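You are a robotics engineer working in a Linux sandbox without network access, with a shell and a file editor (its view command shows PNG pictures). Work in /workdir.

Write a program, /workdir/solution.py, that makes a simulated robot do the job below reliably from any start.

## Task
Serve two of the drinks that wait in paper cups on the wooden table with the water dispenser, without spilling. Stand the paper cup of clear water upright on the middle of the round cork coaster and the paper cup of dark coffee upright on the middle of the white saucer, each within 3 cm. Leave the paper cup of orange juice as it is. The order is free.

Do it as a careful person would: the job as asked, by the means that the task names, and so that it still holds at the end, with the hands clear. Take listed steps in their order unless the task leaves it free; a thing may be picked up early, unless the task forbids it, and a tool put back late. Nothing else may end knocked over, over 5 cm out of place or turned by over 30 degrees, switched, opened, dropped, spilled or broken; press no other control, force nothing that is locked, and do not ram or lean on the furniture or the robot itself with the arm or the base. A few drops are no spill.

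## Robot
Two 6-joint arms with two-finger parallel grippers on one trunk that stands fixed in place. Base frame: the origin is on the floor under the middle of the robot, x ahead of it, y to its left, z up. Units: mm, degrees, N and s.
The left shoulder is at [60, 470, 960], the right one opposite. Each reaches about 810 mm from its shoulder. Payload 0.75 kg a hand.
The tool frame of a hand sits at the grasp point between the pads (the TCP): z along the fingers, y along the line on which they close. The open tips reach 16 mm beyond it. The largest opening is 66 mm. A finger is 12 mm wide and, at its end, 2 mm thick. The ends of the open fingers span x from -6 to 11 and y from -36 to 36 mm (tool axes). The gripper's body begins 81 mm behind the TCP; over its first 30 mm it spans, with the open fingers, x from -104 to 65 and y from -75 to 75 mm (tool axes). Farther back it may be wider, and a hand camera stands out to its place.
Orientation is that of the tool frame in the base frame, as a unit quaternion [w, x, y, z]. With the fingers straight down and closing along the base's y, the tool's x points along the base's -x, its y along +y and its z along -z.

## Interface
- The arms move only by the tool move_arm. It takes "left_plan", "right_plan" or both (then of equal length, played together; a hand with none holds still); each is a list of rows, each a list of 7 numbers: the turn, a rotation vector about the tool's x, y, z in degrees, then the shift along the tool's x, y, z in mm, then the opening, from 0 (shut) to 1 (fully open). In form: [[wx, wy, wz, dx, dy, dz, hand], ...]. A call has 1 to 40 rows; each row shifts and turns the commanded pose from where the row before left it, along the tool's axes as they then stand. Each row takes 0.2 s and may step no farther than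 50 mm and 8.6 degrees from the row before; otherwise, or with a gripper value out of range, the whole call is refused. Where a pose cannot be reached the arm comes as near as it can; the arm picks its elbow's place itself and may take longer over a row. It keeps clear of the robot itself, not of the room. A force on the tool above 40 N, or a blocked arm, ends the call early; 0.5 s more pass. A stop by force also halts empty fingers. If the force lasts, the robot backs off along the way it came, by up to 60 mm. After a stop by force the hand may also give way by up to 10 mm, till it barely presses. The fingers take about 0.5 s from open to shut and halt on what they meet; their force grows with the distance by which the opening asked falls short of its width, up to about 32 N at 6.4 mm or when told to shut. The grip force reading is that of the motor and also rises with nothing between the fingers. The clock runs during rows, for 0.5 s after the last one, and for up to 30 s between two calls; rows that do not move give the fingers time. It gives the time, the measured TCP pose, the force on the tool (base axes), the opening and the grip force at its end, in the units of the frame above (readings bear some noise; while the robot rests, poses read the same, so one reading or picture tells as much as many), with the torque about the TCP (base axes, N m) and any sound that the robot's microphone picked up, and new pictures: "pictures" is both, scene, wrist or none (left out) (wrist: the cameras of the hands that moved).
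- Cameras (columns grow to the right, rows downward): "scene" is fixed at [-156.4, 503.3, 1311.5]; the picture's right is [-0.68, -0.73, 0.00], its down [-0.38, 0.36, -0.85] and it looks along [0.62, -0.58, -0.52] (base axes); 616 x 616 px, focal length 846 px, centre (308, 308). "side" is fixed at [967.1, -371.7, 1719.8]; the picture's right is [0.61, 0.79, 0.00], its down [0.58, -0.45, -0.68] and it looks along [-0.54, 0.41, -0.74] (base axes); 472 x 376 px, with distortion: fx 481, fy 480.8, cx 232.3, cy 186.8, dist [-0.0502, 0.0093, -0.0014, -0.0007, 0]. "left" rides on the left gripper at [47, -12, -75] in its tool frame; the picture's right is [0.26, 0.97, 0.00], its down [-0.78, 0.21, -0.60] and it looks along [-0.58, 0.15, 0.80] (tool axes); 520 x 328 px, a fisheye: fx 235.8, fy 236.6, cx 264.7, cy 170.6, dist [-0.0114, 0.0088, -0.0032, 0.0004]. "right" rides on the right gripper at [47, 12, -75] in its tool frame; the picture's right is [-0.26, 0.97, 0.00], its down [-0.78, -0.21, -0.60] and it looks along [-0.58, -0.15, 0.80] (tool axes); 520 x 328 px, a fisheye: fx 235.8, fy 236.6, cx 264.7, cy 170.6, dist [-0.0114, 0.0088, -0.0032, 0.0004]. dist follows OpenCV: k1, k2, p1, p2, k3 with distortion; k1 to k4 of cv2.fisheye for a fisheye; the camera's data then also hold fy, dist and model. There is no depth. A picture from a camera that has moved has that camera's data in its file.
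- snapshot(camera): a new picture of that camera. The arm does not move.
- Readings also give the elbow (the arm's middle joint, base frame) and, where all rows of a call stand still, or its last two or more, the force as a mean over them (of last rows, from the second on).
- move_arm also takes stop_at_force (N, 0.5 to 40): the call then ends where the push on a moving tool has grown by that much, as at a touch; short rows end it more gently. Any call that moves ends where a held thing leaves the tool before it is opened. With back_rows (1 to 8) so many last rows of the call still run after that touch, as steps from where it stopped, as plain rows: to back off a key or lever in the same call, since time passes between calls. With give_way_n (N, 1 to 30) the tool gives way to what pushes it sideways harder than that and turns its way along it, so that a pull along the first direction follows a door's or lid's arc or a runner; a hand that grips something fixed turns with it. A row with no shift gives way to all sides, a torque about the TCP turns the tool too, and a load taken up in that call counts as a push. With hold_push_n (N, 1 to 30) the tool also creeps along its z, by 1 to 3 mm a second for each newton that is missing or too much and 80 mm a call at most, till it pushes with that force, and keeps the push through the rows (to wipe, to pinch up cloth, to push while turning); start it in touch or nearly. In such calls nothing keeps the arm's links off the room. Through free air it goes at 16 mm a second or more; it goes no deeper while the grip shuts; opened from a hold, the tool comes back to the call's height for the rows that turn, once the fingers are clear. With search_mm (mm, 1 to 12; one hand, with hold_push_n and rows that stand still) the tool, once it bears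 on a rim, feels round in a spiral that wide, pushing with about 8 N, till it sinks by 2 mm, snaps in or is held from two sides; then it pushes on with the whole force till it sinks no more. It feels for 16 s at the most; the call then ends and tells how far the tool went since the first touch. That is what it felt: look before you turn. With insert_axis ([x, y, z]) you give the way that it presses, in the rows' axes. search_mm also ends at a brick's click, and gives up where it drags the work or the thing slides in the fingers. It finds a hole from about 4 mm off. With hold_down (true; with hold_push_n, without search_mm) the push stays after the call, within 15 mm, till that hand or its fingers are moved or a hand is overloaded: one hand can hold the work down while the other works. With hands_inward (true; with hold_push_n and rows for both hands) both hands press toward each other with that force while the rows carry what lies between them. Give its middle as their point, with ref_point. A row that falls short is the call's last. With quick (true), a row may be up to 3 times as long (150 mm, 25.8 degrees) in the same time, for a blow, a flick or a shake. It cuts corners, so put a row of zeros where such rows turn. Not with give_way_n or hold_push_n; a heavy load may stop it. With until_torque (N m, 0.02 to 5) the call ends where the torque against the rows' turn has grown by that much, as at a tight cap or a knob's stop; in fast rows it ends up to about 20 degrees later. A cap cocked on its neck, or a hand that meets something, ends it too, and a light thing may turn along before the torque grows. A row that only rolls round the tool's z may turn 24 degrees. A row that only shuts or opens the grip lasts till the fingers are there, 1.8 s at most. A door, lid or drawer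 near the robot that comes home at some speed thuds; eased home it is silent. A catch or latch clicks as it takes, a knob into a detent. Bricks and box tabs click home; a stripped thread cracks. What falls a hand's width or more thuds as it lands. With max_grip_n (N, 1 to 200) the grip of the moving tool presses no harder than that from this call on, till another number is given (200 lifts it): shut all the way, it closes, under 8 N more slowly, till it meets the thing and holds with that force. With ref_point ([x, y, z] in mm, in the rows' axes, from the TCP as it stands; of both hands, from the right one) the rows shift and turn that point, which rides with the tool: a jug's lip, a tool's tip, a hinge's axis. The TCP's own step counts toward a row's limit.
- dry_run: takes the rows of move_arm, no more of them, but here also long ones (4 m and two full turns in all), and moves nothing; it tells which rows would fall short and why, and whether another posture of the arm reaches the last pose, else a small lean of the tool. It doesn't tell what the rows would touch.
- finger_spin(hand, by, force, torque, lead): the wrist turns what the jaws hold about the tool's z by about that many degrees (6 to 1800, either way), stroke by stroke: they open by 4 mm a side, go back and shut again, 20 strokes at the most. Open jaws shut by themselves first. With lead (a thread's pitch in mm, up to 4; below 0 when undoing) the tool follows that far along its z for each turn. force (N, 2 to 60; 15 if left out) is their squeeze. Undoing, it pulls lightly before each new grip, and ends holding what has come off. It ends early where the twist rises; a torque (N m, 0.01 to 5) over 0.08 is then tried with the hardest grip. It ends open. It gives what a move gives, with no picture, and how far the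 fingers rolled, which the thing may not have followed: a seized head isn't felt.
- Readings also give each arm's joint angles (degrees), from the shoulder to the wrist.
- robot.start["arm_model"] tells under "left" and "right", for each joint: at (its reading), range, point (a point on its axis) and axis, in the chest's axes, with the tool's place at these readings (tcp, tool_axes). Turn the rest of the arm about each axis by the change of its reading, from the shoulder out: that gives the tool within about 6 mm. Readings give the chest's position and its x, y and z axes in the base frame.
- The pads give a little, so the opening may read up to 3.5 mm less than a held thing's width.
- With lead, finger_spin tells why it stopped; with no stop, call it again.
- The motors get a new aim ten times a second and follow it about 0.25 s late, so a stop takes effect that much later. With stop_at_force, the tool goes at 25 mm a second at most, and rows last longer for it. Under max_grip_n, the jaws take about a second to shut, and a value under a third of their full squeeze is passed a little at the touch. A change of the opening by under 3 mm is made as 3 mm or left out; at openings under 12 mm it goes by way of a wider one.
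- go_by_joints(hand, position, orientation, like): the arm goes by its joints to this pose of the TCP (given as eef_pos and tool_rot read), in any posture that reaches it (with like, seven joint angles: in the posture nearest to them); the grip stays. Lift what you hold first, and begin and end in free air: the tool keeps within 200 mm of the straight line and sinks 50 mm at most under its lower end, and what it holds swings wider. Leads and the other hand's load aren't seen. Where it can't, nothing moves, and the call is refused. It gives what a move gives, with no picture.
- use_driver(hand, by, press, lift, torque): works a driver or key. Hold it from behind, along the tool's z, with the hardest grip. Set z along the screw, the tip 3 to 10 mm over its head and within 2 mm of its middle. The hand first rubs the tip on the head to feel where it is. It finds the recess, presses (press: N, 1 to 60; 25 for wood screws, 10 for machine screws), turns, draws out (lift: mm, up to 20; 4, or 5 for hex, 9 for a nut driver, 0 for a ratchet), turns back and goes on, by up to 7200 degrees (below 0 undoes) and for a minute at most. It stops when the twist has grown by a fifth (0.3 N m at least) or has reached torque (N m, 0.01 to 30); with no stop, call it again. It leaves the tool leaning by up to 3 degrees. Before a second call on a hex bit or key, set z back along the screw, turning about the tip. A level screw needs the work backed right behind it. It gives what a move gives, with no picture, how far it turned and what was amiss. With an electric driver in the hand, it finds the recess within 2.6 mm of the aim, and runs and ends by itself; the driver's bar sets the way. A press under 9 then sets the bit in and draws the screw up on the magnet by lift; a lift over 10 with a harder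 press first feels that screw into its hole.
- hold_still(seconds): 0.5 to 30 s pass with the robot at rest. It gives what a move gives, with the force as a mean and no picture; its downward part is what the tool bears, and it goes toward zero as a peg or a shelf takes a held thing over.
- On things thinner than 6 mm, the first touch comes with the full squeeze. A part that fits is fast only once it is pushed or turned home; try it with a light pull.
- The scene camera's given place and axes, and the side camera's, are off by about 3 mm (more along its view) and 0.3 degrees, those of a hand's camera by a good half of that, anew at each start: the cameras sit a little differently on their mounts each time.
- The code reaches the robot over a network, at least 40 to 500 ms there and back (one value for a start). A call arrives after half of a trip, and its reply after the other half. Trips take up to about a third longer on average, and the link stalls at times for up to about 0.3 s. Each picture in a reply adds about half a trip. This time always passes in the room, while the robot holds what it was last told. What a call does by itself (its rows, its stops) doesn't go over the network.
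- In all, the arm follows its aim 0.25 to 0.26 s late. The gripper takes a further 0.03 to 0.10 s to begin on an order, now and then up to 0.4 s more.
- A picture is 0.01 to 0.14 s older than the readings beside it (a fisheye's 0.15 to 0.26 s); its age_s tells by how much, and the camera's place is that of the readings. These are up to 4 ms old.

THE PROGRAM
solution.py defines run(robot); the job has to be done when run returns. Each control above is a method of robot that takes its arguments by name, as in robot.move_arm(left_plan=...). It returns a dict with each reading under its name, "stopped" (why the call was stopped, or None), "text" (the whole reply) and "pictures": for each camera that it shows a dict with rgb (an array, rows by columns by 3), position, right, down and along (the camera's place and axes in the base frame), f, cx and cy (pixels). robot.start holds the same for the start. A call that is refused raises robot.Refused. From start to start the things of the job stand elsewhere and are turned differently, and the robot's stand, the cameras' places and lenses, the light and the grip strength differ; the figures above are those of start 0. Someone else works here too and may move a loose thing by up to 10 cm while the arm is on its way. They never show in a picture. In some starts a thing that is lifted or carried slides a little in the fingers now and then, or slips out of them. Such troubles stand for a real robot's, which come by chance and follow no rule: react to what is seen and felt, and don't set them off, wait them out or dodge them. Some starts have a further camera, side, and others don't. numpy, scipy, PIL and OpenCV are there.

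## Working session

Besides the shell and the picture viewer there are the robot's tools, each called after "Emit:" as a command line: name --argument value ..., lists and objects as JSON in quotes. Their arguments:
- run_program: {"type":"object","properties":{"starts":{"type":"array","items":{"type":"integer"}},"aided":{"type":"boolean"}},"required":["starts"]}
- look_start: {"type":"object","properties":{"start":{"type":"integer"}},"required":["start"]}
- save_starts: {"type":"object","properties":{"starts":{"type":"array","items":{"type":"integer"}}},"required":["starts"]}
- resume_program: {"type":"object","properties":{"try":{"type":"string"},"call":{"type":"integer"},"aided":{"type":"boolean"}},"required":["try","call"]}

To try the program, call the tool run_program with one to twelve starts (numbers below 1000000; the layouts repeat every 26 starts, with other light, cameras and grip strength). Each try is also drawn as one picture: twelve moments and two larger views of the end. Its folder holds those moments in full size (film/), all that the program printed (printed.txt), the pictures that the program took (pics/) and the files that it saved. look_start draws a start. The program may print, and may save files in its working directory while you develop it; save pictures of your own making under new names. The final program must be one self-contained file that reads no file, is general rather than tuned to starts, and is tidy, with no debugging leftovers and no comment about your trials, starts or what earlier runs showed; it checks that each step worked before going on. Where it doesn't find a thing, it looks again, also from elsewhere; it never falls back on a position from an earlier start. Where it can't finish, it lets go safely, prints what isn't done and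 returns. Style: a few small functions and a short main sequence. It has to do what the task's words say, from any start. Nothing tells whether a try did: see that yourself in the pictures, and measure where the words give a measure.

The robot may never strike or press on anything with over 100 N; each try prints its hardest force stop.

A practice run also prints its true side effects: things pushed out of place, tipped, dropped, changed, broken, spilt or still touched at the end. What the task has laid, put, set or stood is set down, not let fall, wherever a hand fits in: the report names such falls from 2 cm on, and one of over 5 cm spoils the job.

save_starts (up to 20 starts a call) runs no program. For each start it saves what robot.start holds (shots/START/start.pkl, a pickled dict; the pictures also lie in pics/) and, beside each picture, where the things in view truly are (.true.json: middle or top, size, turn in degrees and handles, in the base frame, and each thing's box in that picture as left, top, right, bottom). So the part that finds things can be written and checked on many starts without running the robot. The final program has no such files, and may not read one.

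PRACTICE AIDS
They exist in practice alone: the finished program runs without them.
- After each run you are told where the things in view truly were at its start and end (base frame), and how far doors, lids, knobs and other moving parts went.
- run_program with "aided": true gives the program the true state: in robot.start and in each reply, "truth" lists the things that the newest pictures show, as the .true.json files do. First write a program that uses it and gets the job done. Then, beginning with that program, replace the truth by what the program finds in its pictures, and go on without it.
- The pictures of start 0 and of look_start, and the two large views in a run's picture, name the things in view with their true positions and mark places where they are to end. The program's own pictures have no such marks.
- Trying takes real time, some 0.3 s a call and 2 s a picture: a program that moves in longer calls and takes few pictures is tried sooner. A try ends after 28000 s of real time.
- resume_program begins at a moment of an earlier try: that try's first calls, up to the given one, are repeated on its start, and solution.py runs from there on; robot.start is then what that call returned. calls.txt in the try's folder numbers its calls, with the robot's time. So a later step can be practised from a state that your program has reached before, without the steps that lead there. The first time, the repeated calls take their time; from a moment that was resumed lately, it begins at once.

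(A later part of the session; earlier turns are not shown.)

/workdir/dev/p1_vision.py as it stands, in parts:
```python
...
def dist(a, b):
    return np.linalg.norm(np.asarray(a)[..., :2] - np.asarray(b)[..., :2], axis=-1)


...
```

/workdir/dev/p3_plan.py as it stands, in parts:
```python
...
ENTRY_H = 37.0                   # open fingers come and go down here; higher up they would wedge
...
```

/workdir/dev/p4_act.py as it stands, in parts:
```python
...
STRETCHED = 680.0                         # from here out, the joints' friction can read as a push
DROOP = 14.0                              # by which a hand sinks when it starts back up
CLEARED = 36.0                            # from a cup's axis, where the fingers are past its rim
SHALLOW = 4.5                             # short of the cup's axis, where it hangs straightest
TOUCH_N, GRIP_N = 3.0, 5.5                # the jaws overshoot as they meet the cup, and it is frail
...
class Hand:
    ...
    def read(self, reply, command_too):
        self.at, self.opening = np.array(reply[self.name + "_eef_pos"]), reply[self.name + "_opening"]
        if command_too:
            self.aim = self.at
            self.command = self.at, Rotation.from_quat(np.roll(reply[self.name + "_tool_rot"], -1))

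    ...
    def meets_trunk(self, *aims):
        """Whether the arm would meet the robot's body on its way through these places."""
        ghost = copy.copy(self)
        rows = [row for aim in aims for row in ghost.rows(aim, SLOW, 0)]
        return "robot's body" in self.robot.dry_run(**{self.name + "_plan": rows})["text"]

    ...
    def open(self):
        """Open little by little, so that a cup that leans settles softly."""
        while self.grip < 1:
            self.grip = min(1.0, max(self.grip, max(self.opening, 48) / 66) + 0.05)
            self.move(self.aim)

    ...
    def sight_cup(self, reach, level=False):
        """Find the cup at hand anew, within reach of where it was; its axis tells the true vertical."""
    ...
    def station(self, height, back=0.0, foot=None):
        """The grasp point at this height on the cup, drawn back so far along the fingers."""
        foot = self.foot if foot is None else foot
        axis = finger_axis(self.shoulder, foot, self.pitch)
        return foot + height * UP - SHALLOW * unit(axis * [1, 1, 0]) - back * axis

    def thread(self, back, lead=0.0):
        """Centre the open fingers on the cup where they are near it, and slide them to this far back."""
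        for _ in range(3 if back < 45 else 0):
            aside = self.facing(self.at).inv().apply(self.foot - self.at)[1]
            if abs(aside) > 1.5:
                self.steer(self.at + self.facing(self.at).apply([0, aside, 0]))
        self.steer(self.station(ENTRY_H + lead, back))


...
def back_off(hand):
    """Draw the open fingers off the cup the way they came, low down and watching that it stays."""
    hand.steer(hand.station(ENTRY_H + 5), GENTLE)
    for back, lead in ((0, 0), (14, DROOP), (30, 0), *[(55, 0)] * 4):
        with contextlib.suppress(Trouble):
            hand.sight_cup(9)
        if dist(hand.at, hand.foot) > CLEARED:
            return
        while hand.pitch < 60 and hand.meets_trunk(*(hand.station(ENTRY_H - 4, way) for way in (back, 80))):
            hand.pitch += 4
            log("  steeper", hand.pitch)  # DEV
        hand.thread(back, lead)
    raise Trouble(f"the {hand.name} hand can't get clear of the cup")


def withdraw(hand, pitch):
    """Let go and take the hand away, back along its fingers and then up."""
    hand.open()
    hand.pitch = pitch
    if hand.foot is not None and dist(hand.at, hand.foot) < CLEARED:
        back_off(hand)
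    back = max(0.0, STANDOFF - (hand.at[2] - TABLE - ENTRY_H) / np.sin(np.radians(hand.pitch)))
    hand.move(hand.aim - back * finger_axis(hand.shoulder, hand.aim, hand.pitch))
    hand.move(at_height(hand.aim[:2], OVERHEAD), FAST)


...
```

```bash
cd /workdir; cat dev/p1_vision.py; cat dev/p2_world.py; cat dev/stub.py dev/devlog.py dev/build.py
```

```text
"""Serve the water on the cork coaster and the coffee on the saucer.

A cup's rim is wider than the jaws open, so a cup is taken by its tapered
body, from the side, with the fingers sloping down. Lengths are in mm.
"""
import contextlib
import copy
import heapq
import itertools
from collections import Counter, namedtuple

import cv2
import numpy as np
from scipy.spatial.transform import Rotation
from devlog import log  # DEV

UP = np.array([0.0, 0.0, 1.0])
AXES = ("right", "down", "along")                         # of a camera
TABLE = 750.0
FOOT_R, WALL_R, RIM_R, RIM_H = 25.0, 34.3, 35.0, 78.5     # the paper cup
TAPER = (WALL_R - FOOT_R) / RIM_H
SEAT_H = 6.0                                              # coaster's top, saucer's well
GOALS = {"coffee": "saucer", "water": "coaster"}
KINDS = {"saucer": "saucer", "coaster": "coaster", "water": "cup", "coffee": "cup", "juice": "cup"}
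# Round edges: radius, height over the table, and the mix of log R, G, B that is higher inside.
EDGES = {"saucer": (75.0, 19.0, [-1.0, 0, 3.5]),
         "coaster": (50.0, SEAT_H, [10.0, -9.0, 0]),
         "cup": (36.5, RIM_H, [0, 0, 3.0])}
AREA = np.stack(np.meshgrid(np.arange(150, 860, 2.0), np.arange(-400, 640, 2.0)), -1)


class Trouble(Exception):
    """A step did not work out."""


def unit(v):
    return v / (np.linalg.norm(v, axis=-1, keepdims=True) + 1e-9)


def dist(a, b):
    return np.linalg.norm(np.asarray(a)[..., :2] - np.asarray(b)[..., :2], axis=-1)


def at_height(xy, z):
    return np.concatenate([xy, np.full(np.shape(xy)[:-1], z)[..., None]], -1)


def circle(n):
    a = np.linspace(0, 2 * np.pi, n, endpoint=False)
    return np.stack([np.cos(a), np.sin(a), 0 * a], -1)


# ---------------------------------------------------------------- seeing

def project(cam, points):
    """Pixels of base-frame points."""
    x, y, z = ((points - cam["position"]) @ cam[k] for k in AXES)
    if cam.get("model") == "fisheye":
        r = np.hypot(x, y) + 1e-9
        t = np.arctan2(r, z)
        gain = t * np.polyval([*cam["dist"][::-1], 1], t * t) / r
        a, b = x * gain, y * gain
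    else:
        k1, k2, p1, p2, k3 = cam.get("dist", np.zeros(5))
        a, b = (np.clip(v / np.maximum(z, 1), -1, 1) for v in (x, y))
        r2 = a * a + b * b
        gain = np.polyval([k3, k2, k1, 1], r2)
        a, b = (a * gain + 2 * p1 * a * b + p2 * (r2 + 2 * a * a),
                b * gain + 2 * p2 * a * b + p1 * (r2 + 2 * b * b))
    return np.stack([cam["cx"] + cam["f"] * a, cam["cy"] + cam.get("fy", cam["f"]) * b], -1)


def sampler(cam, blur=0.7):
    """A function from base-frame points to their log colours, NaN outside the picture."""
    image = np.log(cv2.GaussianBlur(cam["rgb"].astype(np.float32), (0, 0), blur) + 8)

    def colours(points):
        pixels = project(cam, points).astype(np.float32)
        return cv2.remap(image, np.atleast_3d(pixels.T).T, None, cv2.INTER_LINEAR,
                         borderValue=(np.nan,) * 3).reshape(points.shape)
    return colours


def support(contrast):
    """Mean evidence along an outline, up to 1; no single point counts for much."""
    return np.tanh(np.nan_to_num(contrast).clip(-0.2)).mean(-1)


def cup_score(cam, colours, foot, axis, reach=1.0):
    """How well cups (rows of foot and axis) match the bright rim, dark foot and two sides."""
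    foot, axis = foot[:, None], axis[:, None]
    eye = cam["position"] - foot
    eye_h = (eye * axis).sum(-1, keepdims=True)
    near = unit(eye - eye_h * axis)
    pixel = reach * np.linalg.norm(eye, axis=-1, keepdims=True) / cam["f"]
    limb = np.arccos(np.clip((FOOT_R + TAPER * eye_h) / (eye * near).sum(-1, keepdims=True), -1, 1))

    def arc(angle, radius, height):
        out = np.cos(angle) * near + np.sin(angle) * np.cross(axis, near)
        points = foot + radius * out + height * axis
        across = unit(np.cross(np.cross(axis, out), points - cam["position"]))
        return points, out, across

    half = np.where(eye_h > RIM_H + 3, np.pi, 1.3)
    points, _, across = arc(np.linspace(-1, 1, 48, endpoint=False)[:, None] * half, RIM_R, RIM_H)
    step = across * np.maximum(2.3 * reach, 2 * pixel)
    rim = colours(points) - np.maximum(colours(points + step), colours(points - step))
    points, _, across = arc(np.linspace(-0.9, 0.9, 20)[:, None] * limb, FOOT_R, 0)
    step = 1.2 * pixel * across * np.sign((across * (points - foot - 40 * axis)).sum(-1, keepdims=True))
    base = colours(points + step) - colours(points - step)
    height = np.tile(np.linspace(5, 70, 14), 2)[:, None]
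    points, out, _ = arc(np.repeat([-1, 1], 14)[:, None] * limb, FOOT_R + TAPER * height, height)
    sides = colours(points + 1.2 * pixel * out) - colours(points - 1.2 * pixel * out)
    return (0.4 * support(4 * rim[..., 2]) + 0.3 * support(2 * base.mean(-1))
            + 0.3 * support(2 * np.linalg.norm(sides, axis=-1)))


def disc_score(colours, kind, foot):
    """How well coasters or saucers (rows of foot) match their round edge."""
    radius, height, mix = EDGES[kind]
    centre = foot[:, None] + height * UP
    step = colours(centre + (radius - 3.5) * circle(60)) - colours(centre + (radius + 3.5) * circle(60))
    return support(np.minimum(step @ mix, 10 * step[..., 0 if kind == "coaster" else 2] + 1))


def climb(score, start, spread, rounds=12, n=200):
    """(score, parameters) at the maximum of score(rows of parameters), by the cross-entropy method."""
    rng = np.random.default_rng(0)
    mean, cov = np.array(start, float), np.diag(np.square(spread, dtype=float))
    for _ in range(rounds):
        tries = rng.multivariate_normal(mean, cov, n)
        best = tries[np.argsort(-score(tries))[:n // 10]]
        cov = 0.3 * cov + 0.7 * (best - mean).T @ (best - mean) / len(best)
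        mean = best.mean(0)
    return float(score(mean[None])[0]), mean


def round_edges(colours, kind, count):
    """The likeliest places of such a round edge, from a top view of its plane."""
    radius, height, mix = EDGES[kind]
    view = colours(at_height(AREA, TABLE + height)) @ np.float32(mix)
    slope = np.nan_to_num(np.stack(np.gradient(cv2.GaussianBlur(view, (0, 0), 0.7))[::-1]))
    slope /= np.linalg.norm(slope, axis=0) + 0.2
    offsets = 2 * np.mgrid[-42:43, -42:43][::-1]
    length = np.linalg.norm(offsets, axis=0) + 1e-9
    kernels = -offsets / length * np.exp(-0.5 * ((length - radius) / 1.5) ** 2)
    votes = sum(cv2.filter2D(s, -1, k) for s, k in zip(slope, kernels))
    peaks = votes == cv2.dilate(votes, np.ones((21, 21)))
    return AREA[peaks][np.argsort(-votes[peaks])[:count]]


def find(cam, kind, hints=()):
    """(score, foot) of each thing of this kind that the picture may show, best first."""
    colours = sampler(cam, 1.2 if kind == "coaster" else 0.8)
    spread = [3, 3, 3 if cam.get("model") == "fisheye" and kind == "cup" else 0.1]

    def score(feet):
        return cup_score(cam, colours, feet, UP[None]) if kind == "cup" else disc_score(colours, kind, feet)
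    places = [*round_edges(colours, kind, 6 if kind == "cup" else 3), *hints]
    return sorted((climb(score, [*xy, TABLE], spread, 8, 100) for xy in places), key=lambda f: -f[0])


def drink(cam, foot):
    """What a cup holds, by the colours in its mouth against its white rim; None if unclear."""
    colours = sampler(cam)
    mouth = foot + RIM_H * UP
    rim = colours(mouth + RIM_R * circle(48))
    if np.isnan(rim).mean() > 0.5:
        return None
    inside = colours(np.concatenate([mouth + r * circle(2 * r) for r in range(4, 31, 3)]))
    inside -= np.nanmedian(rim, axis=0)
    warmth, light = inside[:, 0] - inside[:, 2], inside.mean(1)
    if ((warmth > 0.6) & (inside[:, 0] > -0.8)).mean() > 0.1:
        return "juice"
    if ((warmth > 0.05) & (light < -0.9)).mean() > 0.035:
        return "coffee"
    return "water" if ((warmth < -0.06) & (light > -1.1)).mean() > 0.35 else None


def find_juice(cam):
    """(score, place) of the largest bright orange patch at the height of a cup's mouth."""
    red, green, blue = np.moveaxis(sampler(cam)(at_height(AREA, TABLE + RIM_H - 10)), -1, 0)
    share = cv2.GaussianBlur(np.float32((red - blue > 1.1) & (green - blue > 0.65) & (red > 4)), (0, 0), 8)
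    return share.max(), AREA.reshape(-1, 2)[share.argmax()]


def grid(*ranges):
    return np.stack(np.meshgrid(*ranges), -1).reshape(-1, len(ranges))


def fit_cup(cam, foot, reach):
    """(score, foot, axis) of the cup that a close picture shows within reach of this foot."""
    middle = foot + 40 * UP
    along = unit(middle - cam["position"])
    across = unit(np.cross(along, UP))

    def cups(rows):
        axis = unit(UP + at_height(np.radians(rows[:, 3:]), 0.0))
        return middle + rows[:, :3] @ [across, np.cross(across, along), along] - 40 * axis, axis
    rough, fine = sampler(cam, 1.6), sampler(cam)
    steps = np.arange(-reach, reach + 1, 3.0)
    rows = grid(steps, steps, np.array([-1, 0, 1]) * min(reach, 15), [0], [0])
    best = rows[cup_score(cam, rough, *cups(rows), 1.8).argmax()]
    _, best = climb(lambda r: cup_score(cam, rough, *cups(r), 1.5), best, [2, 2, 6, 4, 4], 8, 300)
    score, best = climb(lambda r: cup_score(cam, fine, *cups(r)), best, [1, 1, 2, 1.5, 1.5], 12, 300)
    feet, axes = cups(best[None])
    return score, feet[0], axes[0]


def fit_disc(cam, kind, foot, reach):
    """(score, foot) of the coaster or saucer that a close picture shows within reach of this foot."""
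    colours = sampler(cam, 1.2)
    steps = np.arange(-reach, reach + 1, 3.0)
    rows = foot + grid(steps, steps, [-8, -4, 0, 4, 8])
    best = rows[disc_score(colours, kind, rows).argmax()]
    return climb(lambda r: disc_score(colours, kind, r), best, [2, 2, 2])


def slipped(first, now, foot, pinch, pads):
    """Where a held cup's foot and mouth have got to, with the hand as it stood in its first picture.

    The print on its wall tells how far it has slid along its axis and swung about the line of the pads.
    """
    near = unit(at_height((first["position"] - foot)[:2], 0.0))
    angle, height = grid(np.linspace(-0.5, 0.5, 17), np.arange(2, 66, 1.5)).T[..., None]
    out = np.cos(angle) * near + np.sin(angle) * np.cross(UP, near)
    wall = foot + (FOOT_R + TAPER * height) * out + height * UP

    def moved(points, rows):
        swings = Rotation.from_rotvec(-rows[:, 1:] * pads, degrees=True).as_matrix()
        return pinch + (points - pinch + rows[:, :1, None] * UP) @ swings

    def pattern(colours):
        light = colours.mean(-1)
        return unit(np.nan_to_num(light - np.nanmean(light, -1, keepdims=True)))
    before, after = pattern(sampler(first, 1)(wall)), sampler({**first, "rgb": now["rgb"]}, 1)

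    def score(rows):
        return pattern(after(moved(wall, rows))) @ before
    rows = grid(np.arange(-24, 13, 1.5), np.arange(-24, 25, 4.0))
    match, best = climb(score, rows[score(rows).argmax()], [1, 2], 10, 100)
    log("  slip match %.2f slide %.2f swing %.1f" % (match, *best), end=" ")  # DEV
    return moved(np.array([foot, foot + RIM_H * UP]), best[None])[0]
from p1_vision import *  # DEV


# ---------------------------------------------------------------- keeping track

SURE = {"saucer": 0.55, "coaster": 0.56, "cup": 0.45}      # scores that show a thing in a new place
LIKELY = 0.35                                              # and in its old place


def floor(things, spots):
    """Height of what a cup stands on at each spot."""
    seated = [dist(spots, things[goal]) < EDGES[goal][0] for goal in GOALS.values() if goal in things]
    return TABLE + SEAT_H * np.any(seated, axis=0)


class Table:
    """Where the things stand, in the scene camera's measure."""

    def __init__(self, robot):
        self.robot = robot
        self.fixed = [name for name in ("scene", "side") if name in robot.start["pictures"]]
        self.things, self.places, self.shifts, self.setbacks = {}, [], {}, Counter()

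    def sightings(self, cam, shift):
        """Where a picture shows each thing; one that is known can't have gone far."""
        seen = {}
        for kind in EDGES:
            known = {name: xy - shift for name, xy in self.things.items() if KINDS[name] == kind}
            for score, foot in find(cam, kind, known.values()):
                name = next((name for name in known if dist(known[name], foot) < 25), None)
                if not name and score > SURE[kind]:
                    name = drink(cam, foot) if kind == "cup" else kind
                if name and score > LIKELY and dist(known.get(name, foot), foot) < 150:
                    if kind == "cup" and cam.get("model") != "fisheye":
                        eye = cam["position"] - foot
                        foot = foot + eye / eye[2] * (floor(self.things, foot[:2] + shift) - TABLE)
                    if name not in seen: log("   ", name, foot[:2], round(score, 2), end=";")  # DEV
                    seen.setdefault(name, foot[:2])
        score, xy = find_juice(cam)
        if score > 0.18:
            if "juice" not in seen: log("    juice~", xy, round(score, 2), end=";")  # DEV
            seen.setdefault("juice", xy)
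        log()  # DEV
        return seen

    def look(self, cameras, held=None):
        """Take new pictures, the earlier cameras counting first; gives the names seen."""
        fresh = {}
        for camera in cameras:
            shift = self.shifts.get(camera, np.zeros(2))
            log("  look", camera, end=":")  # DEV
            seen = self.sightings(self.robot.snapshot(camera=camera)["pictures"][camera], shift)
            seen.pop(held, None)
            common = [fresh[name] - seen[name] for name in seen if name in fresh]
            if len(common) > 1:
                shift = self.shifts[camera] = np.median(common, axis=0)
            for name, xy in seen.items():
                rivals = [fresh[other] for other in fresh if KINDS[other] == KINDS[name]]
                if all(dist(xy + shift, rival) > 60 for rival in rivals):
                    fresh.setdefault(name, xy + shift)
        self.things.update(fresh)
        self.places += fresh.values()
        return set(fresh)

    def changed(self, held=None):
        """Whether the fixed cameras show that something has been moved."""
        before = dict(self.things)
        return any(dist(self.things[name], before[name]) > (40 if name == "juice" else 14)
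                   for name in self.look(self.fixed, held) & set(before))
import sys; sys.path.append('/workdir/dev')
import p4_act, devlog
def run(robot):
    spy = devlog.Spy(robot)
    try: p4_act.run(spy)
    finally: spy.save()
import numpy as np, pickle, time
np.set_printoptions(suppress=True, precision=1, linewidth=200)
OUT=[None]
def log(*a,**k):
    if OUT[0] is None: OUT[0]=open('log.txt','w')
    print(*a,**k,file=OUT[0],flush=True)
class Spy:
    """Wraps the robot: logs calls and true state; strips the truth from what the program gets."""
    def __init__(s,robot):
        s.robot=robot; s.start={k:v for k,v in robot.start.items() if k!='truth'}; s.Refused=robot.Refused; s.calls=[('start',{},robot.start)]; s.last={}
        s.truth(robot.start)
    def truth(s,r):
        o=[]
        for t in r.get('truth') or []:
            if 'centre' not in t or 'size' not in t: continue
            v=(tuple(t['centre']),t.get('tilt'))
            if v not in s.last.setdefault(t['name'],[]):
                s.last[t['name']].append(v); o.append('%s %s tilt %s'%(t['name'],list(t['centre']),t.get('tilt')))
        if o: log('        TRUE',' | '.join(o))
    def __getattr__(s,name):
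        def call(**k):
            r=getattr(s.robot,name)(**k); s.calls.append((name,k,r)); n=len(s.calls)-1
            if name in('move_arm','go_by_joints'):
                h=k.get('hand') or ('left' if 'left_plan' in k else 'right'); rows=np.array(k.get(h+'_plan',np.zeros((0,7))))
                extra=[l for l in r['text'].split('\n') if 'short' in l or 'heard' in l or 'sound' in l or 'microphone' in l]
                log('#%d t%.1f'%(n,r['time']),h[0].upper(),len(rows),'rows d',rows[:,3:6].sum(0),'at',np.array(r[h+'_eef_pos']),'open',r[h+'_opening'],r[h+'_finger_force'],'F',np.array(r[h+'_contact_force']),'j456',np.array(r[h+'_joint angles'])[4:],r['stopped'] or '',extra or '')
            elif name=='snapshot': log('#%d'%n,end='')
            s.truth(r)
            return {k:v for k,v in r.items() if k!='truth'}
        return call
    def save(s): pickle.dump(s.calls,open('log.pkl','wb'))
import re
out=''
for f in ('p1_vision','p2_world','p3_plan','p4_act'):
    L=[l for l in open('/workdir/dev/'+f+'.py').read().split('\n') if not l.rstrip().endswith('# DEV')]
    out+='\n'.join(L).strip('\n')+'\n\n\n'
out=out.rstrip('\n')+'\n'
open('/workdir/solution.py','w').write(out)
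```

```bash
cd /workdir; for r in 028_start58 028_start110; do echo == $r; tail -45 runs/$r/printed.txt | cut -c1-260; done
```

```text
== 028_start58
Not done: the left hand can't get clear of the cup.
== 028_start110
Not done: the left hand can't get clear of the cup.
```

```bash
cd /workdir; for r in 028_start58 028_start110; do echo == $r; ls runs/$r; f=$(find runs/$r -name log.txt); tail -60 $f | cut -c1-300; done
```

```text
== 028_start58
calls.txt
film
film.png
log.pkl
log.txt
pics
printed.txt
solution.py
    coaster [373.9   6.2] 0.44;
#127  slip match 0.86 slide 1.18 swing -2.8 lean -3.2 open 52.1 place [271.5 106.6 801.1]
  disc 0.42 seen-guess [-5.6  3.3  1.3]
  nudge 9.0
#132 t208.3 L 5 rows d [ 0.4 12.7  1.5] at [255.1 104.7 852.2] open 52.1 4.0 F [ 0.1  1.8 -6.7] j456 [ -0.1 -13.1  -8.1]  
        TRUE paper cup [273.0, 116.0, 840.0] tilt 0
#133  slip match 0.87 slide 1.15 swing -2.8 lean -2.8 open 52.1 place [277.9 112.8 800.3]
#134 t211.3 L 7 rows d [14.9 -1.4 19.5] at [258.5 100.5 836.5] open 52.1 3.4 F [-7.3  9.2  4.7] j456 [ -0.4 -17.6  -7.6]  
        TRUE paper cup [277.0, 112.0, 824.0] tilt 1
#135  slip match 0.89 slide 0.74 swing -1.9 lean -2.8 open 52.1 place [281.2 108.6 784.2]
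#136 t213.9 L 5 rows d [11.2 -1.8  9.1] at [259.7  99.1 823.8] open 52.1 3.5 F [-0.2  2.7  6.2] j456 [ -0.2 -21.   -7.7]  
        TRUE paper cup [279.0, 111.0, 812.0] tilt 2
#137  slip match 0.93 slide 0.33 swing -1.0 lean -2.4 open 52.1 place [282.2 107.5 771.1]
#138 t216.3 L 4 rows d [ 6.4 -1.5  2.7] at [260.   98.7 818.1] open 52.1 3.4 F [ 2.  -0.1  5.7] j456 [ -0.1 -22.4  -7.8]  
        TRUE paper cup [280.0, 111.0, 806.0] tilt 2
#139  slip match 0.94 slide 0.26 swing -0.8 lean -2.4 open 52.1 place [282.5 107.1 765.3]
#140 t218.5 L 3 rows d [ 4.1 -1.3  0. ] at [259.  100.3 816.4] open 52.1 3.3 F [ 4.6 -4.   6. ] j456 [  0.3 -23.5  -8. ]  
        TRUE paper cup [279.0, 112.0, 804.0] tilt 2
#141  slip match 0.95 slide 0.26 swing -0.8 lean -2.5 open 52.1 place [281.6 108.6 763.6]
#142 t220.8 L 3 rows d [ 2.8 -1.   1.2] at [257.6 100.8 813.3] open 52.1 3.2 F [ 4.1 -3.3  6.4] j456 [  0.7 -24.2  -8.2]  
        TRUE paper cup [278.0, 113.0, 801.0] tilt 2
#143        TRUE paper cup [277.0, 113.0, 801.0] tilt 2
  slip match 0.95 slide 0.19 swing -0.6 lean -2.3 open 52.1 place [280.1 109.2 760.4]
#144 t223.1 L 3 rows d [2.1 0.2 2.2] at [256.8 101.7 809.1] open 52.1 3.7 F [ 0.6 -1.2  5.7] j456 [  0.6 -24.9  -8.1]  
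        TRUE paper cup [277.0, 114.0, 797.0] tilt 2
#145  slip match 0.96 slide 0.32 swing -0.6 lean -2.2 open 52.1 place [279.3 110.2 756.3]
#146 t225.3 L 3 rows d [1.3 0.6 3.1] at [257.3 101.1 807.8] open 52.1 3.6 F [-3.3  3.5  9.3] j456 [  0.2 -25.7  -8. ]  
        TRUE paper cup [278.0, 113.0, 796.0] tilt 0
#147  slip match 0.95 slide 1.09 swing 1.1 lean -0.9 open 52.1 place [279.3 110.6 755.7]
#148 t228.1 L 3 rows d [0. 0. 0.] at [257.  101.7 806. ] open 55.9 1.5 F [-2.8  0.9  7.1] j456 [ -0.8 -25.8  -7.4]  
#149 t229.5 L 3 rows d [0. 0. 0.] at [258.3 102.3 805.7] open 59.1 0.4 F [-1.5  4.4  4.4] j456 [  0.4 -25.8  -8.1]  
        TRUE paper cup [279.0, 114.0, 796.0] tilt 0
#150 t231.1 L 3 rows d [0. 0. 0.] at [257.4 101.9 805.8] open 62.9 0.2 F [-3.1  0.8  3.9] j456 [ -0.3 -25.7  -8.1]  
#151 t232.6 L 3 rows d [0. 0. 0.] at [258.1 102.  805.8] open 65.9 0.1 F [0.4 0.1 5.3] j456 [  0.2 -25.8  -8.1]  
#152 t234.2 L 4 rows d [ 4.6 -1.4  2.7] at [258.  102.1 805.6] open 65.9 0.1 F [0.7 1.1 5.9] j456 [  0.2 -25.8  -8.1]  
#153  cup fit 0.59 foot-tcp [  3.4  -1.8 -45.4] lean [-3.1 -3.9]
  steeper 48.0
  steeper 52.0
  steeper 56.0
#158 t240.2 L 13 rows d [-0.3 -1.8  0. ] at [253.8 108.4 791.4] open 65.9 0.3 F [ -0.9   4.2 -10. ] j456 [  0.3  -5.2 -10.5]  
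#159 t241.7 L 3 rows d [-8.6  0.5 -0.9] at [256.7 103.2 796.3] open 65.9 0.4 F [ -3.    4.2 -10.5] j456 [  1.   -3.3 -11.3]  
        TRUE paper cup [278.0, 110.0, 796.0] tilt 0
#160  cup fit 0.51 foot-tcp [  9.9   0.6 -37. ] lean [-0.  -4.4]
#162 t244.8 L 5 rows d [-12.8   2.8 -22.2] at [254.1 101.4 823. ] open 65.9 0.6 F [ -0.3  -0.2 -10.8] j456 [-0.4  1.4 -9.9]  
        TRUE paper cup [273.0, 107.0, 798.0] tilt 5
#163        TRUE paper cup [273.0, 107.0, 798.0] tilt 6
  cup fit 0.81 foot-tcp [ 10.5  -0.8 -63. ] lean [-2.8 -9.7]
        TRUE paper cup [272.0, 106.0, 799.0] tilt 6
#165 t247.7 L 4 rows d [ 9.1 -2.4 -5.4] at [253.7 108.4 825.9] open 65.9 0.2 F [  7.2 -10.7  -6. ] j456 [-0.9  0.7 -9.4]  
        TRUE paper cup [270.0, 109.0, 799.0] tilt 7
#166  cup fit 0.81 foot-tcp [ 13.8  -0.6 -65.6] lean [ -2.6 -11.5]
#168 t251.0 L 6 rows d [  7.1  -2.  -26.3] at [241.  125.7 845.2] open 65.9 0.4 F [  4.7 -10.3  -9.7] j456 [-2.3  2.4 -8.1]  
        TRUE paper cup [267.0, 114.0, 797.0] tilt 3
#169  cup fit 0.86 foot-tcp [ 28.3  -1.4 -86.9] lean [-1.1 -8.5]
#171 t253.8 L 3 rows d [ 7.8 -2.7 -0.6] at [239.  132.6 840.8] open 65.9 0.0 F [  7.1 -12.5  -6.2] j456 [-2.   1.3 -8.3]  
        TRUE paper cup [266.0, 116.0, 796.0] tilt 0
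#172  cup fit 0.86 foot-tcp [ 34.3  -1.9 -83. ] lean [-1.7 -5.8]
#174 t256.4 L 3 rows d [ 0.6 -1.9 -0.2] at [236.9 131.9 840.7] open 65.9 0.1 F [ 4.3 -8.5 -5.4] j456 [-3.3  1.2 -7. ]  
#175  cup fit 0.86 foot-tcp [ 34.8   0.  -82.8] lean [-1.7 -5.7]
#177 t259.1 L 3 rows d [ 0.5 -0.1 -0.1] at [236.5 132.5 840.8] open 65.9 0.0 F [ 5.  -9.2 -3.4] j456 [-3.7  1.2 -6.8]  
== 028_start110
calls.txt
film
film.png
log.pkl
log.txt
pics
printed.txt
solution.py
  disc 0.41 seen-guess [-4.4  4.2  2.2]
        TRUE paper cup [268.0, 110.0, 841.0] tilt 2
  nudge 6.0
#137 t167.6 L 5 rows d [-0.1 11.2  1.8] at [259.1 106.6 859. ] open 53.8 3.1 F [ 0.   2.9 -8.5] j456 [  0.  -12.1  -7.9]  
        TRUE paper cup [278.0, 115.0, 842.0] tilt 2
#138  slip match 0.90 slide -3.89 swing 1.4 lean 1.3 open 53.8 place [274.9 116.7 801.3]
#139 t169.9 L 7 rows d [16.3 -2.3 18.7] at [261.1 102.9 842.7] open 53.4 3.1 F [-1.9  5.6  5.8] j456 [  0.3 -16.8  -8. ]  
        TRUE paper cup [281.0, 112.0, 825.0] tilt 2
#140  slip match 0.91 slide -4.03 swing 1.9 lean 0.9 open 53.4 place [277.1 112.7 784.8]
#141 t171.9 L 6 rows d [12.1 -1.6  8.7] at [261.5 101.8 830.6] open 53.4 3.5 F [ 2.8 -3.9  5.8] j456 [  0.2 -20.4  -7.9]  
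        TRUE paper cup [283.0, 111.0, 813.0] tilt 1
#142  slip match 0.94 slide -4.22 swing 2.4 lean 0.7 open 53.4 place [277.6 111.4 772.6]
#143 t173.5 L 4 rows d [ 7.6 -0.8  2.8] at [260.4 103.5 823.6] open 53.4 2.6 F [ 1.6 -4.   6.5] j456 [  0.1 -22.1  -7.8]  
        TRUE paper cup [282.0, 113.0, 806.0] tilt 1
#144  slip match 0.95 slide -4.30 swing 2.5 lean 1.0 open 53.4 place [276.3 113.3 765.5]
#145 t174.9 L 3 rows d [3.  0.  1.6] at [260.3 104.  819.9] open 53.4 2.9 F [ 0.7 -5.7  6.2] j456 [  0.  -22.8  -7.7]  
        TRUE paper cup [282.0, 113.0, 803.0] tilt 1
#146  slip match 0.94 slide -4.29 swing 2.6 lean 1.0 open 53.4 place [276.2 113.8 761.8]
#147 t176.3 L 3 rows d [ 2.4 -0.1  1.8] at [259.9 104.3 817. ] open 53.4 3.0 F [ 1.6 -5.3  5.9] j456 [ -0.1 -23.5  -7.6]  
        TRUE paper cup [282.0, 114.0, 800.0] tilt 1
#148  slip match 0.95 slide -4.34 swing 2.6 lean 1.0 open 53.4 place [275.8 114.1 758.8]
#149 t177.8 L 3 rows d [2.1 0.2 2.2] at [260.7 105.3 813.7] open 53.8 3.0 F [-1.5 -1.8  7.2] j456 [ -0.5 -24.2  -7.6]  
        TRUE paper cup [282.0, 115.0, 797.0] tilt 1
#150  slip match 0.95 slide -4.20 swing 2.3 lean 0.7 open 53.8 place [276.8 114.9 755.7]
#151 t179.2 L 3 rows d [ 1.8 -1.   2.3] at [260.6 104.8 812.7] open 53.8 3.6 F [-0.2  1.9  7.7] j456 [ -0.4 -24.8  -7.6]  
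        TRUE paper cup [283.0, 114.0, 796.0] tilt 0
#152  slip match 0.94 slide -3.67 swing 1.7 lean -0.1 open 53.8 place [277.  113.8 755.2]
#153 t180.7 L 3 rows d [ 2.6 -0.8  1.5] at [260.7 104.2 810.9] open 53.8 3.8 F [ 1.8 -0.7  8.9] j456 [ -0.1 -25.7  -7.7]  
#154  slip match 0.92 slide -2.12 swing 2.4 lean 0.2 open 53.8 place [277.  113.4 755. ]
#155 t182.6 L 3 rows d [0. 0. 0.] at [260.8 104.9 809.3] open 57.3 1.0 F [1.7 0.8 4.5] j456 [  0.3 -25.9  -7.9]  
#156 t183.8 L 3 rows d [0. 0. 0.] at [260.9 105.2 808.8] open 60.8 0.1 F [ 3.4 -3.   5.9] j456 [  0.9 -26.1  -8.3]  
#157 t185.0 L 3 rows d [0. 0. 0.] at [259.1 105.3 807.9] open 63.7 0.0 F [-1.1 -0.3  2. ] j456 [  0.  -25.8  -8. ]  
#158 t186.2 L 3 rows d [0. 0. 0.] at [259.  105.4 807.7] open 63.7 0.0 F [-2.3  1.8  3.2] j456 [  0.  -25.7  -7.9]  
#159 t187.6 L 4 rows d [ 5.3 -0.5  3.8] at [259.1 106.1 804.7] open 63.7 0.0 F [ 0.8 -0.1  5.8] j456 [ -0.3 -26.1  -7.8]  
#160  cup fit 0.61 foot-tcp [  4.9  -1.3 -44.5] lean [-4.  -4.3]
  steeper 48.0
  steeper 52.0
  steeper 56.0
#165 t191.4 L 13 rows d [ 4.5 -2.   5.8] at [257.3 111.4 788.1] open 63.7 0.4 F [-3.9  6.1 -4.4] j456 [-0.8 -7.3 -9.5]  
#166  cup fit 0.62 foot-tcp [ 11.2   1.8 -27.5] lean [-2.9 -3.5]
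#168 t193.1 L 3 rows d [ 0.3  1.8 -0. ] at [257.5 110.9 788.4] open 63.7 0.0 F [-2.6  6.4 -4.2] j456 [-1.5 -7.3 -8.8]  
#169 t194.3 L 3 rows d [0.3 1.9 0. ] at [258.7 111.5 788.5] open 63.7 0.0 F [-3.6  4.  -3.8] j456 [-1.6 -7.1 -8.8]  
#170 t196.1 L 6 rows d [-18.7   3.8 -29.1] at [260.5 114.7 818.7] open 63.7 0.2 F [  1.5  -0.1 -10.3] j456 [-5.  -0.5 -5.3]  
        TRUE paper cup [280.0, 112.0, 798.0] tilt 4
#171  cup fit 0.79 foot-tcp [ 14.5  -1.9 -56.8] lean [-1.7 -8. ]
#173 t197.7 L 3 rows d [-0.3 -1.8  0. ] at [259.8 114.2 819.4] open 63.7 0.6 F [  1.9   0.3 -10.5] j456 [-4.6 -0.3 -5.4]  
        TRUE paper cup [279.0, 112.0, 798.0] tilt 4
#174 t198.8 L 3 rows d [ 2.8 -1.5 -7.5] at [257.3 114.1 826.7] open 63.7 0.0 F [  6.7 -10.   -9.6] j456 [-4.6  0.  -5.3]  
        TRUE paper cup [277.0, 111.0, 799.0] tilt 7
#175  cup fit 0.82 foot-tcp [ 15.4  -0.9 -63.8] lean [ -1.6 -11.6]
#177 t201.0 L 6 rows d [  4.8  -1.8 -26.9] at [245.5 129.9 846.2] open 63.7 0.4 F [  5.6 -11.3  -8.2] j456 [-3.5  2.4 -6.5]  
        TRUE paper cup [273.0, 117.0, 796.0] tilt 1
#178        TRUE paper cup [273.0, 117.0, 797.0] tilt 1
  cup fit 0.84 foot-tcp [ 27.8  -1.6 -86.3] lean [-1.3 -7.2]
#180 t202.6 L 3 rows d [ 7.8 -2.9 -1.4] at [241.4 137.5 842.5] open 63.7 0.1 F [  6.8 -10.8  -5.3] j456 [-2.7  1.5 -7.2]  
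        TRUE paper cup [272.0, 117.0, 796.0] tilt 0
#181  cup fit 0.87 foot-tcp [ 35.8  -0.3 -82.9] lean [-1.5 -5.8]
#183 t204.1 L 3 rows d [-0.3 -0.2  0.5] at [241.2 137.7 842.4] open 63.7 0.0 F [ 5.6 -9.6 -6.3] j456 [-2.9  1.5 -7. ]  
#184  cup fit 0.86 foot-tcp [ 35.7  -0.2 -82.6] lean [-1.4 -6.1]
#186 t205.7 L 3 rows d [-0.4 -0.1  0.3] at [241.7 137.7 842.8] open 63.7 0.0 F [ 3.3 -7.2 -3.4] j456 [-2.9  1.3 -7. ]  
```

```bash
cd /workdir; cat dev/t_exit.py; python dev/t_exit.py runs/026_* runs/027_* runs/028_* 2>&1 | cut -c1-330
```

```text
"""For each hold: the true tilt along the way, the touch-down, and the way out (back, aside, height)."""
import sys,re
for d in sys.argv[1:]:
    L=[re.sub(' +',' ',l.rstrip()).replace('[ ','[') for l in open(d+'/log.txt')]; st=None; print('==',d); tr=None
    def flush():
        if st: print(' grasp',g,'slide %.0f'%sl,'tilt max',max(T,default=0),'lev',lev,'| down',' '.join(dn[-4:]),'| out',' '.join(out),'| moved',mv[0],mv[-1])
    for l in L+['PLAN']:
        m=re.search(r'TRUE.*?paper cup \[([\d.-]+), ([\d.-]+), ([\d.]+)\] tilt (\d+)',l)
        if m: tr=[int(float(x)) for x in m.groups()]
        if 'grasp rel' in l: st='hold'; g=l[l.index('['):]; T=[]; dn=[]; out=[]; lev=[]; mv=[None]; sl=0
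        elif l.startswith('PLAN'): flush(); st=None
        elif st:
            if m and st=='hold': T.append(tr[3])
            if m and st=='out' and abs(tr[0]-mv[0][0])+abs(tr[1]-mv[0][1])<40: mv.append(tr)
            k=re.search(r'slide ([\d.-]+).* lean ([\d.-]+) .*place \[\S+ \S+ ([\d.]+)',l)
            if k: dn.append('%d/%d(%.0f/%.0f)'%(tr[2]-790,tr[3],float(k[3])-750,float(k[2]))); sl=min(sl,float(k[1])); mv=[tr]
            k=re.search(r' level ([\d.]+)',l)
            if k: lev.append(round(float(k[1])))
            k=re.search(r'open ([\d.]+) [\d.]+ F',l)
            if k and dn and float(k[1])>60: st='out'
            k=re.search(r'foot-tcp \[(\S+) (\S+) ([\d.-]+)',l)
            if k and st=='out': out.append('%.0f,%.0f,%.0f'%(float(k[1]),float(k[2]),-float(k[3])))
            if 'short' in l or 'stopped' in l or 'heard' in l: out.append('!'+l[l.index('j456')+18:][:90])
== runs/026_start29
 grasp [-1.2 0.8 53.3] slide -15 tilt max 7 lev [39] | down 13/2(9/-1) 12/2(7/-1) 10/2(6/-2) 7/2(3/-3) | out -6,2,39 4,1,32 19,1,47 30,1,53 51,0,71 | moved [356, 101, 797, 2] [356, 99, 796, 0]
 grasp [-3. 0.3 53. ] slide 0 tilt max 2 lev [] | down 21/2(22/-3) 13/2(13/-2) 7/2(7/-2) 6/0(6/-0) | out 2,1,47 4,2,36 23,0,27 34,0,61 53,2,68 | moved [530, -67, 796, 0] [531, -67, 796, 0]
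== runs/026_start31
 grasp [-4.1 0.3 47.2] slide -2 tilt max 4 lev [42] | down 9/3(9/3) 7/3(7/3) 7/2(7/2) 6/0(6/0) | out 4,-1,40 5,-1,37 20,-1,41 31,0,54 51,1,70 | moved [352, 98, 796, 0] [352, 98, 796, 0]
 grasp [-4.4 -1.1 48.4] slide 0 tilt max 2 lev [47] | down 8/1(9/1) 7/1(7/1) 7/1(8/1) 6/0(8/-1) | out 6,1,45 5,-1,45 14,-2,26 25,0,61 44,0,76 | moved [496, -56, 796, 0] [496, -56, 796, 0]
== runs/026_start32
 grasp [-5.1 -0.1 48.7] slide -0 tilt max 2 lev [37] | down 6/1(5/0) 6/0(5/0) 6/0(5/0) 6/0(4/0) | out 4,-1,43 4,-2,36 27,1,39 28,1,55 58,-1,72 | moved [373, 6, 796, 0] [373, 6, 796, 0]
 grasp [-5.3 -0.4 47.4] slide -0 tilt max 2 lev [] | down 8/2(7/-2) 4/2(3/-1) 0/0(-1/-0) 0/0(-1/0) | out 3,-1,44 5,-1,38 16,-0,43 27,-1,60 43,-1,76 | moved [404, 183, 790, 0] [404, 183, 790, 0]
== runs/026_start43
 grasp [1.3 1.1 56.1] slide 0 tilt max 0 lev [] | down  | out  | moved None None
 grasp [-3.2 -0.7 46.8] slide -9 tilt max 8 lev [45] | down 13/4(9/-1) 11/4(7/-2) 8/4(4/-2) 7/3(3/-1) | out -4,-3,42 4,0,38 25,-0,48 23,0,50 48,-1,74 | moved [338, 116, 797, 3] [338, 116, 797, 3]
 grasp [-3.1 -0.2 51.6] slide 0 tilt max 2 lev [] | down 8/2(9/-2) 5/2(5/-2) 0/1(1/-1) 0/0(-1/1) | out 2,-2,42 2,1,42 24,-0,25 28,0,56 50,-1,70 | moved [556, 41, 790, 0] [556, 40, 790, 0]
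 grasp [-3.7 -1.4 47.1] slide -0 tilt max 6 lev [38] | down 12/1(10/2) 8/1(7/3) 6/1(5/3) 6/1(5/4) | out 5,0,45 12,-0,38 18,-1,34 24,-0,52 51,-1,70 | moved [548, -99, 796, 1] [548, -99, 796, 1]
== runs/026_start45
 grasp [-3.5 -0.3 46.5] slide -0 tilt max 2 lev [] | down 13/2(11/-2) 7/2(5/-2) 6/1(5/-1) 6/0(4/0) | out 1,1,44 5,1,36 21,1,30 27,-0,60 44,-1,75 | moved [516, -21, 796, 0] [516, -21, 796, 0]
 grasp [-4. 0.6 48.8] slide 0 tilt max 1 lev [] | down 14/1(14/-1) 9/1(10/-1) 6/0(6/-1) 6/0(6/0) | out 1,-0,43 1,-0,39 29,2,45 27,-0,53 46,-0,65 | moved [402, 131, 796, 0] [402, 131, 796, 0]
== runs/026_start58
 grasp [-3.9 0.2 47.8] slide -0 tilt max 4 lev [37] | down 9/4(8/1) 7/3(6/0) 7/2(5/-1) 6/0(4/-2) | out 1,2,43 5,-2,38 25,-0,39 28,1,56 59,-1,73 | moved [372, 9, 796, 0] [372, 9, 796, 0]
 grasp [-4.6 0.3 49. ] slide -0 tilt max 2 lev [] | down 9/2(8/-1) 3/1(2/-1) 0/0(-1/0) 0/0(-1/0) | out 0,-4,44 4,1,39 20,-0,42 26,-0,60 43,-2,77 | moved [403, 176, 790, 0] [403, 176, 790, 0]
 grasp [-5.5 -0.3 47.2] slide 0 tilt max 2 lev [] | down 7/2(6/-1) 2/1(1/-1) 0/0(-1/0) 0/0(-2/1) | out 1,-4,44 5,1,37 18,-1,45 26,-2,58 42,-3,78 | moved [403, 168, 790, 0] [403, 168, 790, 0]
 grasp [-6.2 0.1 46.8] slide -0 tilt max 2 lev [] | down 9/2(9/-2) 5/2(4/-2) 0/1(0/-1) 0/0(-0/1) | out 3,-2,46 5,-0,37 17,-1,45 29,-2,56 45,-0,74 | moved [402, 166, 790, 0] [402, 166, 790, 0]
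== runs/027_start29
 grasp [-5.9 -1.4 45.4] slide -13 tilt max 7 lev [40] | down 19/5(18/1) 14/5(13/1) 10/6(10/2) 9/7(9/4) | out -1,-0,46 4,1,37 26,2,52 29,-0,51 44,-0,68 | moved [354, 92, 799, 7] [354, 92, 799, 7]
 grasp [-5. 1.9 46.9] slide -0 tilt max 2 lev [] | down 9/2(8/-1) 8/2(7/-2) 8/2(7/-2) 6/0(5/0) | out 5,2,44 5,0,38 20,1,31 30,1,57 50,2,70 | moved [538, -66, 796, 0] [537, -67, 796, 0]
== runs/027_start32
 grasp [-5.8 2.3 44.8] slide 0 tilt max 3 lev [] | down 20/3(18/-3) 13/3(11/-3) 7/2(4/-2) 6/1(4/-0) | out 4,4,43 4,-1,38 21,-2,40 28,0,56 50,-1,68 | moved [375, 10, 796, 1] [375, 11, 796, 0]
 grasp [-3.1 -1. 46.9] slide 0 tilt max 2 lev [] | down 12/2(12/-2) 9/2(8/-2) 7/1(6/-2) 6/0(6/-0) | out -1,-2,44 !6] ["left hand out of reach, approached as far as the arm can: row 1 (row 1: the arm would !6] ["left hand out of reach, approached as far as the arm can: row 2 (row 2: the arm would !6] ["left hand out of reach, app
== runs/027_start43
 grasp [-6. 0.7 47.7] slide 0 tilt max 3 lev [] | down 16/3(15/-3) 12/3(10/-2) 7/1(6/-1) 6/0(4/0) | out 2,-3,42 3,1,39 22,0,46 29,0,55 50,-1,68 | moved [341, 111, 796, 0] [341, 111, 796, 0]
 grasp [-5.3 -1.3 47. ] slide -0 tilt max 3 lev [] | down 10/2(10/-2) 5/2(5/-2) 0/1(0/-1) 0/0(-1/0) | out 2,-3,44 3,1,41 23,0,29 28,1,56 50,-1,68 | moved [558, 36, 790, 0] [558, 36, 790, 0]
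 grasp [-2.9 -1.2 47.9] slide -0 tilt max 3 lev [39] | down 6/1(5/1) 6/0(5/0) 6/0(5/-0) 6/0(5/-1) | out 7,-1,42 9,-1,30 17,-1,43 30,-0,53 50,0,69 | moved [546, -102, 796, 0] [546, -102, 796, 0]
== runs/027_start46
 grasp [-4.3 0.8 45.1] slide -2 tilt max 4 lev [44] | down 7/0(5/-0) 6/0(6/-0) 6/0(5/-1) 6/0(6/-1) | out 7,2,37 9,-1,35 14,-2,52 28,2,56 47,1,74 | moved [325, 146, 796, 0] [325, 146, 796, 0]
 grasp [-4.6 -0.3 47.1] slide -0 tilt max 2 lev [] | down 29/2(29/-3) 13/2(13/-2) 5/2(5/-2) 0/0(-0/-0) | out 2,-1,47 2,-1,40 22,-0,32 29,-0,57 50,0,69 | moved [554, 33, 790, 0] [554, 32, 790, 0]
 grasp [-3.3 -1.5 45.1] slide -0 tilt max 2 lev [] | down 23/2(23/-3) 12/2(12/-2) 7/2(7/-1) 6/0(6/1) | out 2,1,47 4,-0,37 24,-3,32 28,0,55 51,1,69 | moved [577, -98, 796, 0] [577, -98, 796, 0]
== runs/027_start58
 grasp [-4.1 0.4 45.9] slide -0 tilt max 2 lev [] | down 14/2(13/-2) 8/2(6/-1) 6/1(4/-0) 6/1(4/0) | out 3,3,45 5,-1,36 24,-2,47 28,-0,56 59,1,73 | moved [375, 7, 796, 1] [375, 7, 796, 1]
 grasp [-5.9 0.1 47.1] slide 0 tilt max 2 lev [] | down 11/2(10/-2) 7/2(7/-2) 7/1(6/-1) 6/0(6/-0) | out 6,-2,44 !7.7] ["left hand out of reach, approached as far as the arm can: row 1 (row 1: the arm wou !7.7] ["left hand out of reach, approached as far as the arm can: row 2 (row 2: the arm wou !7.7] ["left hand out of reach, ap
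== runs/027_start84
 grasp [-3.9 1.3 47.5] slide -9 tilt max 3 lev [] | down 17/1(16/-3) 13/2(13/-3) 9/2(9/-3) 6/1(6/-2) | out 6,1,42 5,1,37 20,0,48 30,-1,54 58,-1,73 | moved [367, 6, 796, 1] [368, 6, 796, 0]
 grasp [-5.5 -1.3 46.9] slide 0 tilt max 2 lev [] | down 12/2(11/-2) 9/2(8/-2) 7/1(6/-1) 6/0(5/-0) | out 5,-0,44 !7.8] ["left hand out of reach, approached as far as the arm can: row 1 (row 1: the arm wou !7.8] ["left hand out of reach, approached as far as the arm can: row 1 (row 1: the arm wou !7.8] ["left hand out of reach, a
== runs/028_start110
 grasp [-4.6 0.8 46.6] slide -3 tilt max 5 lev [40] | down 8/2(7/-2) 7/2(6/-2) 6/1(5/-1) 6/0(5/0) | out 6,1,42 9,1,34 21,0,46 29,-0,55 57,-2,75 | moved [375, 6, 796, 0] [374, 6, 796, 0]
 grasp [-4.1 -0.2 47.3] slide -4 tilt max 3 lev [] | down 10/1(9/1) 7/1(6/1) 6/0(5/-0) 6/0(5/0) | out 5,-1,44 11,2,28 14,-2,57 15,-1,64 28,-2,86 36,-0,83 36,-0,83 | moved [283, 114, 796, 0] [272, 117, 796, 0]
== runs/028_start32
 grasp [-4. 1.4 45.1] slide -0 tilt max 3 lev [39] | down 7/3(6/3) 7/2(5/2) 6/1(5/1) 6/0(4/-0) | out 4,-2,44 7,2,38 24,-1,43 30,-1,55 61,-5,75 | moved [373, 12, 796, 0] [373, 12, 796, 0]
 grasp [-4.8 -0.1 45.9] slide -0 tilt max 1 lev [] | down 6/0(6/0) 6/0(6/0) 6/0(6/0) 6/0(6/0) | out 6,-2,41 8,-2,45 15,-0,52 !7.2] ["left hand out of reach, approached as far as the arm can: row 2 (row 2: the arm wou !7.2] ["left hand out of reach, approached as far as the arm can: row 2 (row 2: the arm wou !7.2] ["left hand out
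== runs/028_start58
 grasp [-3.6 -0.8 46.2] slide -0 tilt max 2 lev [] | down 10/2(9/-2) 8/2(7/-2) 6/1(5/-1) 6/1(5/-0) | out 3,2,45 5,-1,39 27,-4,42 26,2,56 56,-1,70 | moved [373, 8, 796, 1] [373, 8, 796, 1]
 grasp [-5. 0.1 47.9] slide 0 tilt max 2 lev [] | down 14/2(14/-2) 11/2(10/-2) 7/2(6/-2) 6/0(6/-1) | out 3,-2,45 10,1,37 10,-1,63 14,-1,66 28,-1,87 34,-2,83 35,0,83 | moved [278, 113, 796, 0] [266, 116, 796, 0]
== runs/028_start84
 grasp [-3.4 1.3 46.6] slide -0 tilt max 3 lev [38] | down 7/3(6/3) 7/2(5/2) 7/2(5/2) 6/0(4/-0) | out 5,-2,44 7,-0,34 22,-1,45 29,1,56 54,-0,69 | moved [375, 6, 796, 0] [375, 6, 796, 0]
 grasp [-2.7 -0.3 48.5] slide -7 tilt max 3 lev [] | down 12/3(12/-2) 9/3(9/-2) 7/2(7/-2) 6/0(6/0) | out 4,0,45 11,4,28 15,-0,59 14,-1,65 30,-2,86 38,-0,82 | moved [282, 120, 796, 0] [276, 122, 796, 0]
```

```bash
cd /workdir; python - <<'E'
import re
p='dev/p4_act.py'; s=open(p).read()
s=s.replace('''DROOP = 14.0                              # by which a hand sinks when it starts back up
CLEARED = 36.0                            # from a cup's axis, where the fingers are past its rim
''','''DROOP = 14.0                              # by which a hand sinks when it starts back up, at a middling reach
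CLEARED = 44.0                            # back along the fingers, where they are past a cup's rim
''')
s=s.replace('''    def thread(self, back, lead=0.0):''','''    def at_cup(self):
        return self.foot is not None and np.linalg.norm(self.at - self.station(ENTRY_H)) < CLEARED

    def thread(self, back, lead=0.0):''')
s=s.replace('''    for back, lead in ((0, 0), (14, DROOP), (30, 0), *[(55, 0)] * 4):
        with contextlib.suppress(Trouble):
            hand.sight_cup(9)
        if dist(hand.at, hand.foot) > CLEARED:
            return
        while hand.pitch < 60 and hand.meets_trunk(*(hand.station(ENTRY_H - 4, way) for way in (back, 80))):
            hand.pitch += 4
            log("  steeper", hand.pitch)  # DEV
        hand.thread(back, lead)
''','''    droop = DROOP * (dist(hand.at, hand.shoulder) / 580) ** 2
    for back in (0, 14, 30, 55, 55, 60, 60):
        with contextlib.suppress(Trouble):
            hand.sight_cup(9)
        if not hand.at_cup():
            return
        while hand.pitch < 60 and hand.meets_trunk(*(hand.station(ENTRY_H - 4, way) for way in (back, 80))):
            hand.pitch, droop = hand.pitch + 4, 0.0
            log("  steeper", hand.pitch)  # DEV
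        hand.thread(back, droop * (back == 14))
''')
s=s.replace('''    if hand.foot is not None and dist(hand.at, hand.foot) < CLEARED:
''','''    if hand.at_cup():
''')
open(p,'w').write(s)
E
cp dev/stub.py solution.py; grep -n "at_cup" dev/p4_act.py
```

```text
142:    def at_cup(self):
363:        if not hand.at_cup():
376:    if hand.at_cup():
```

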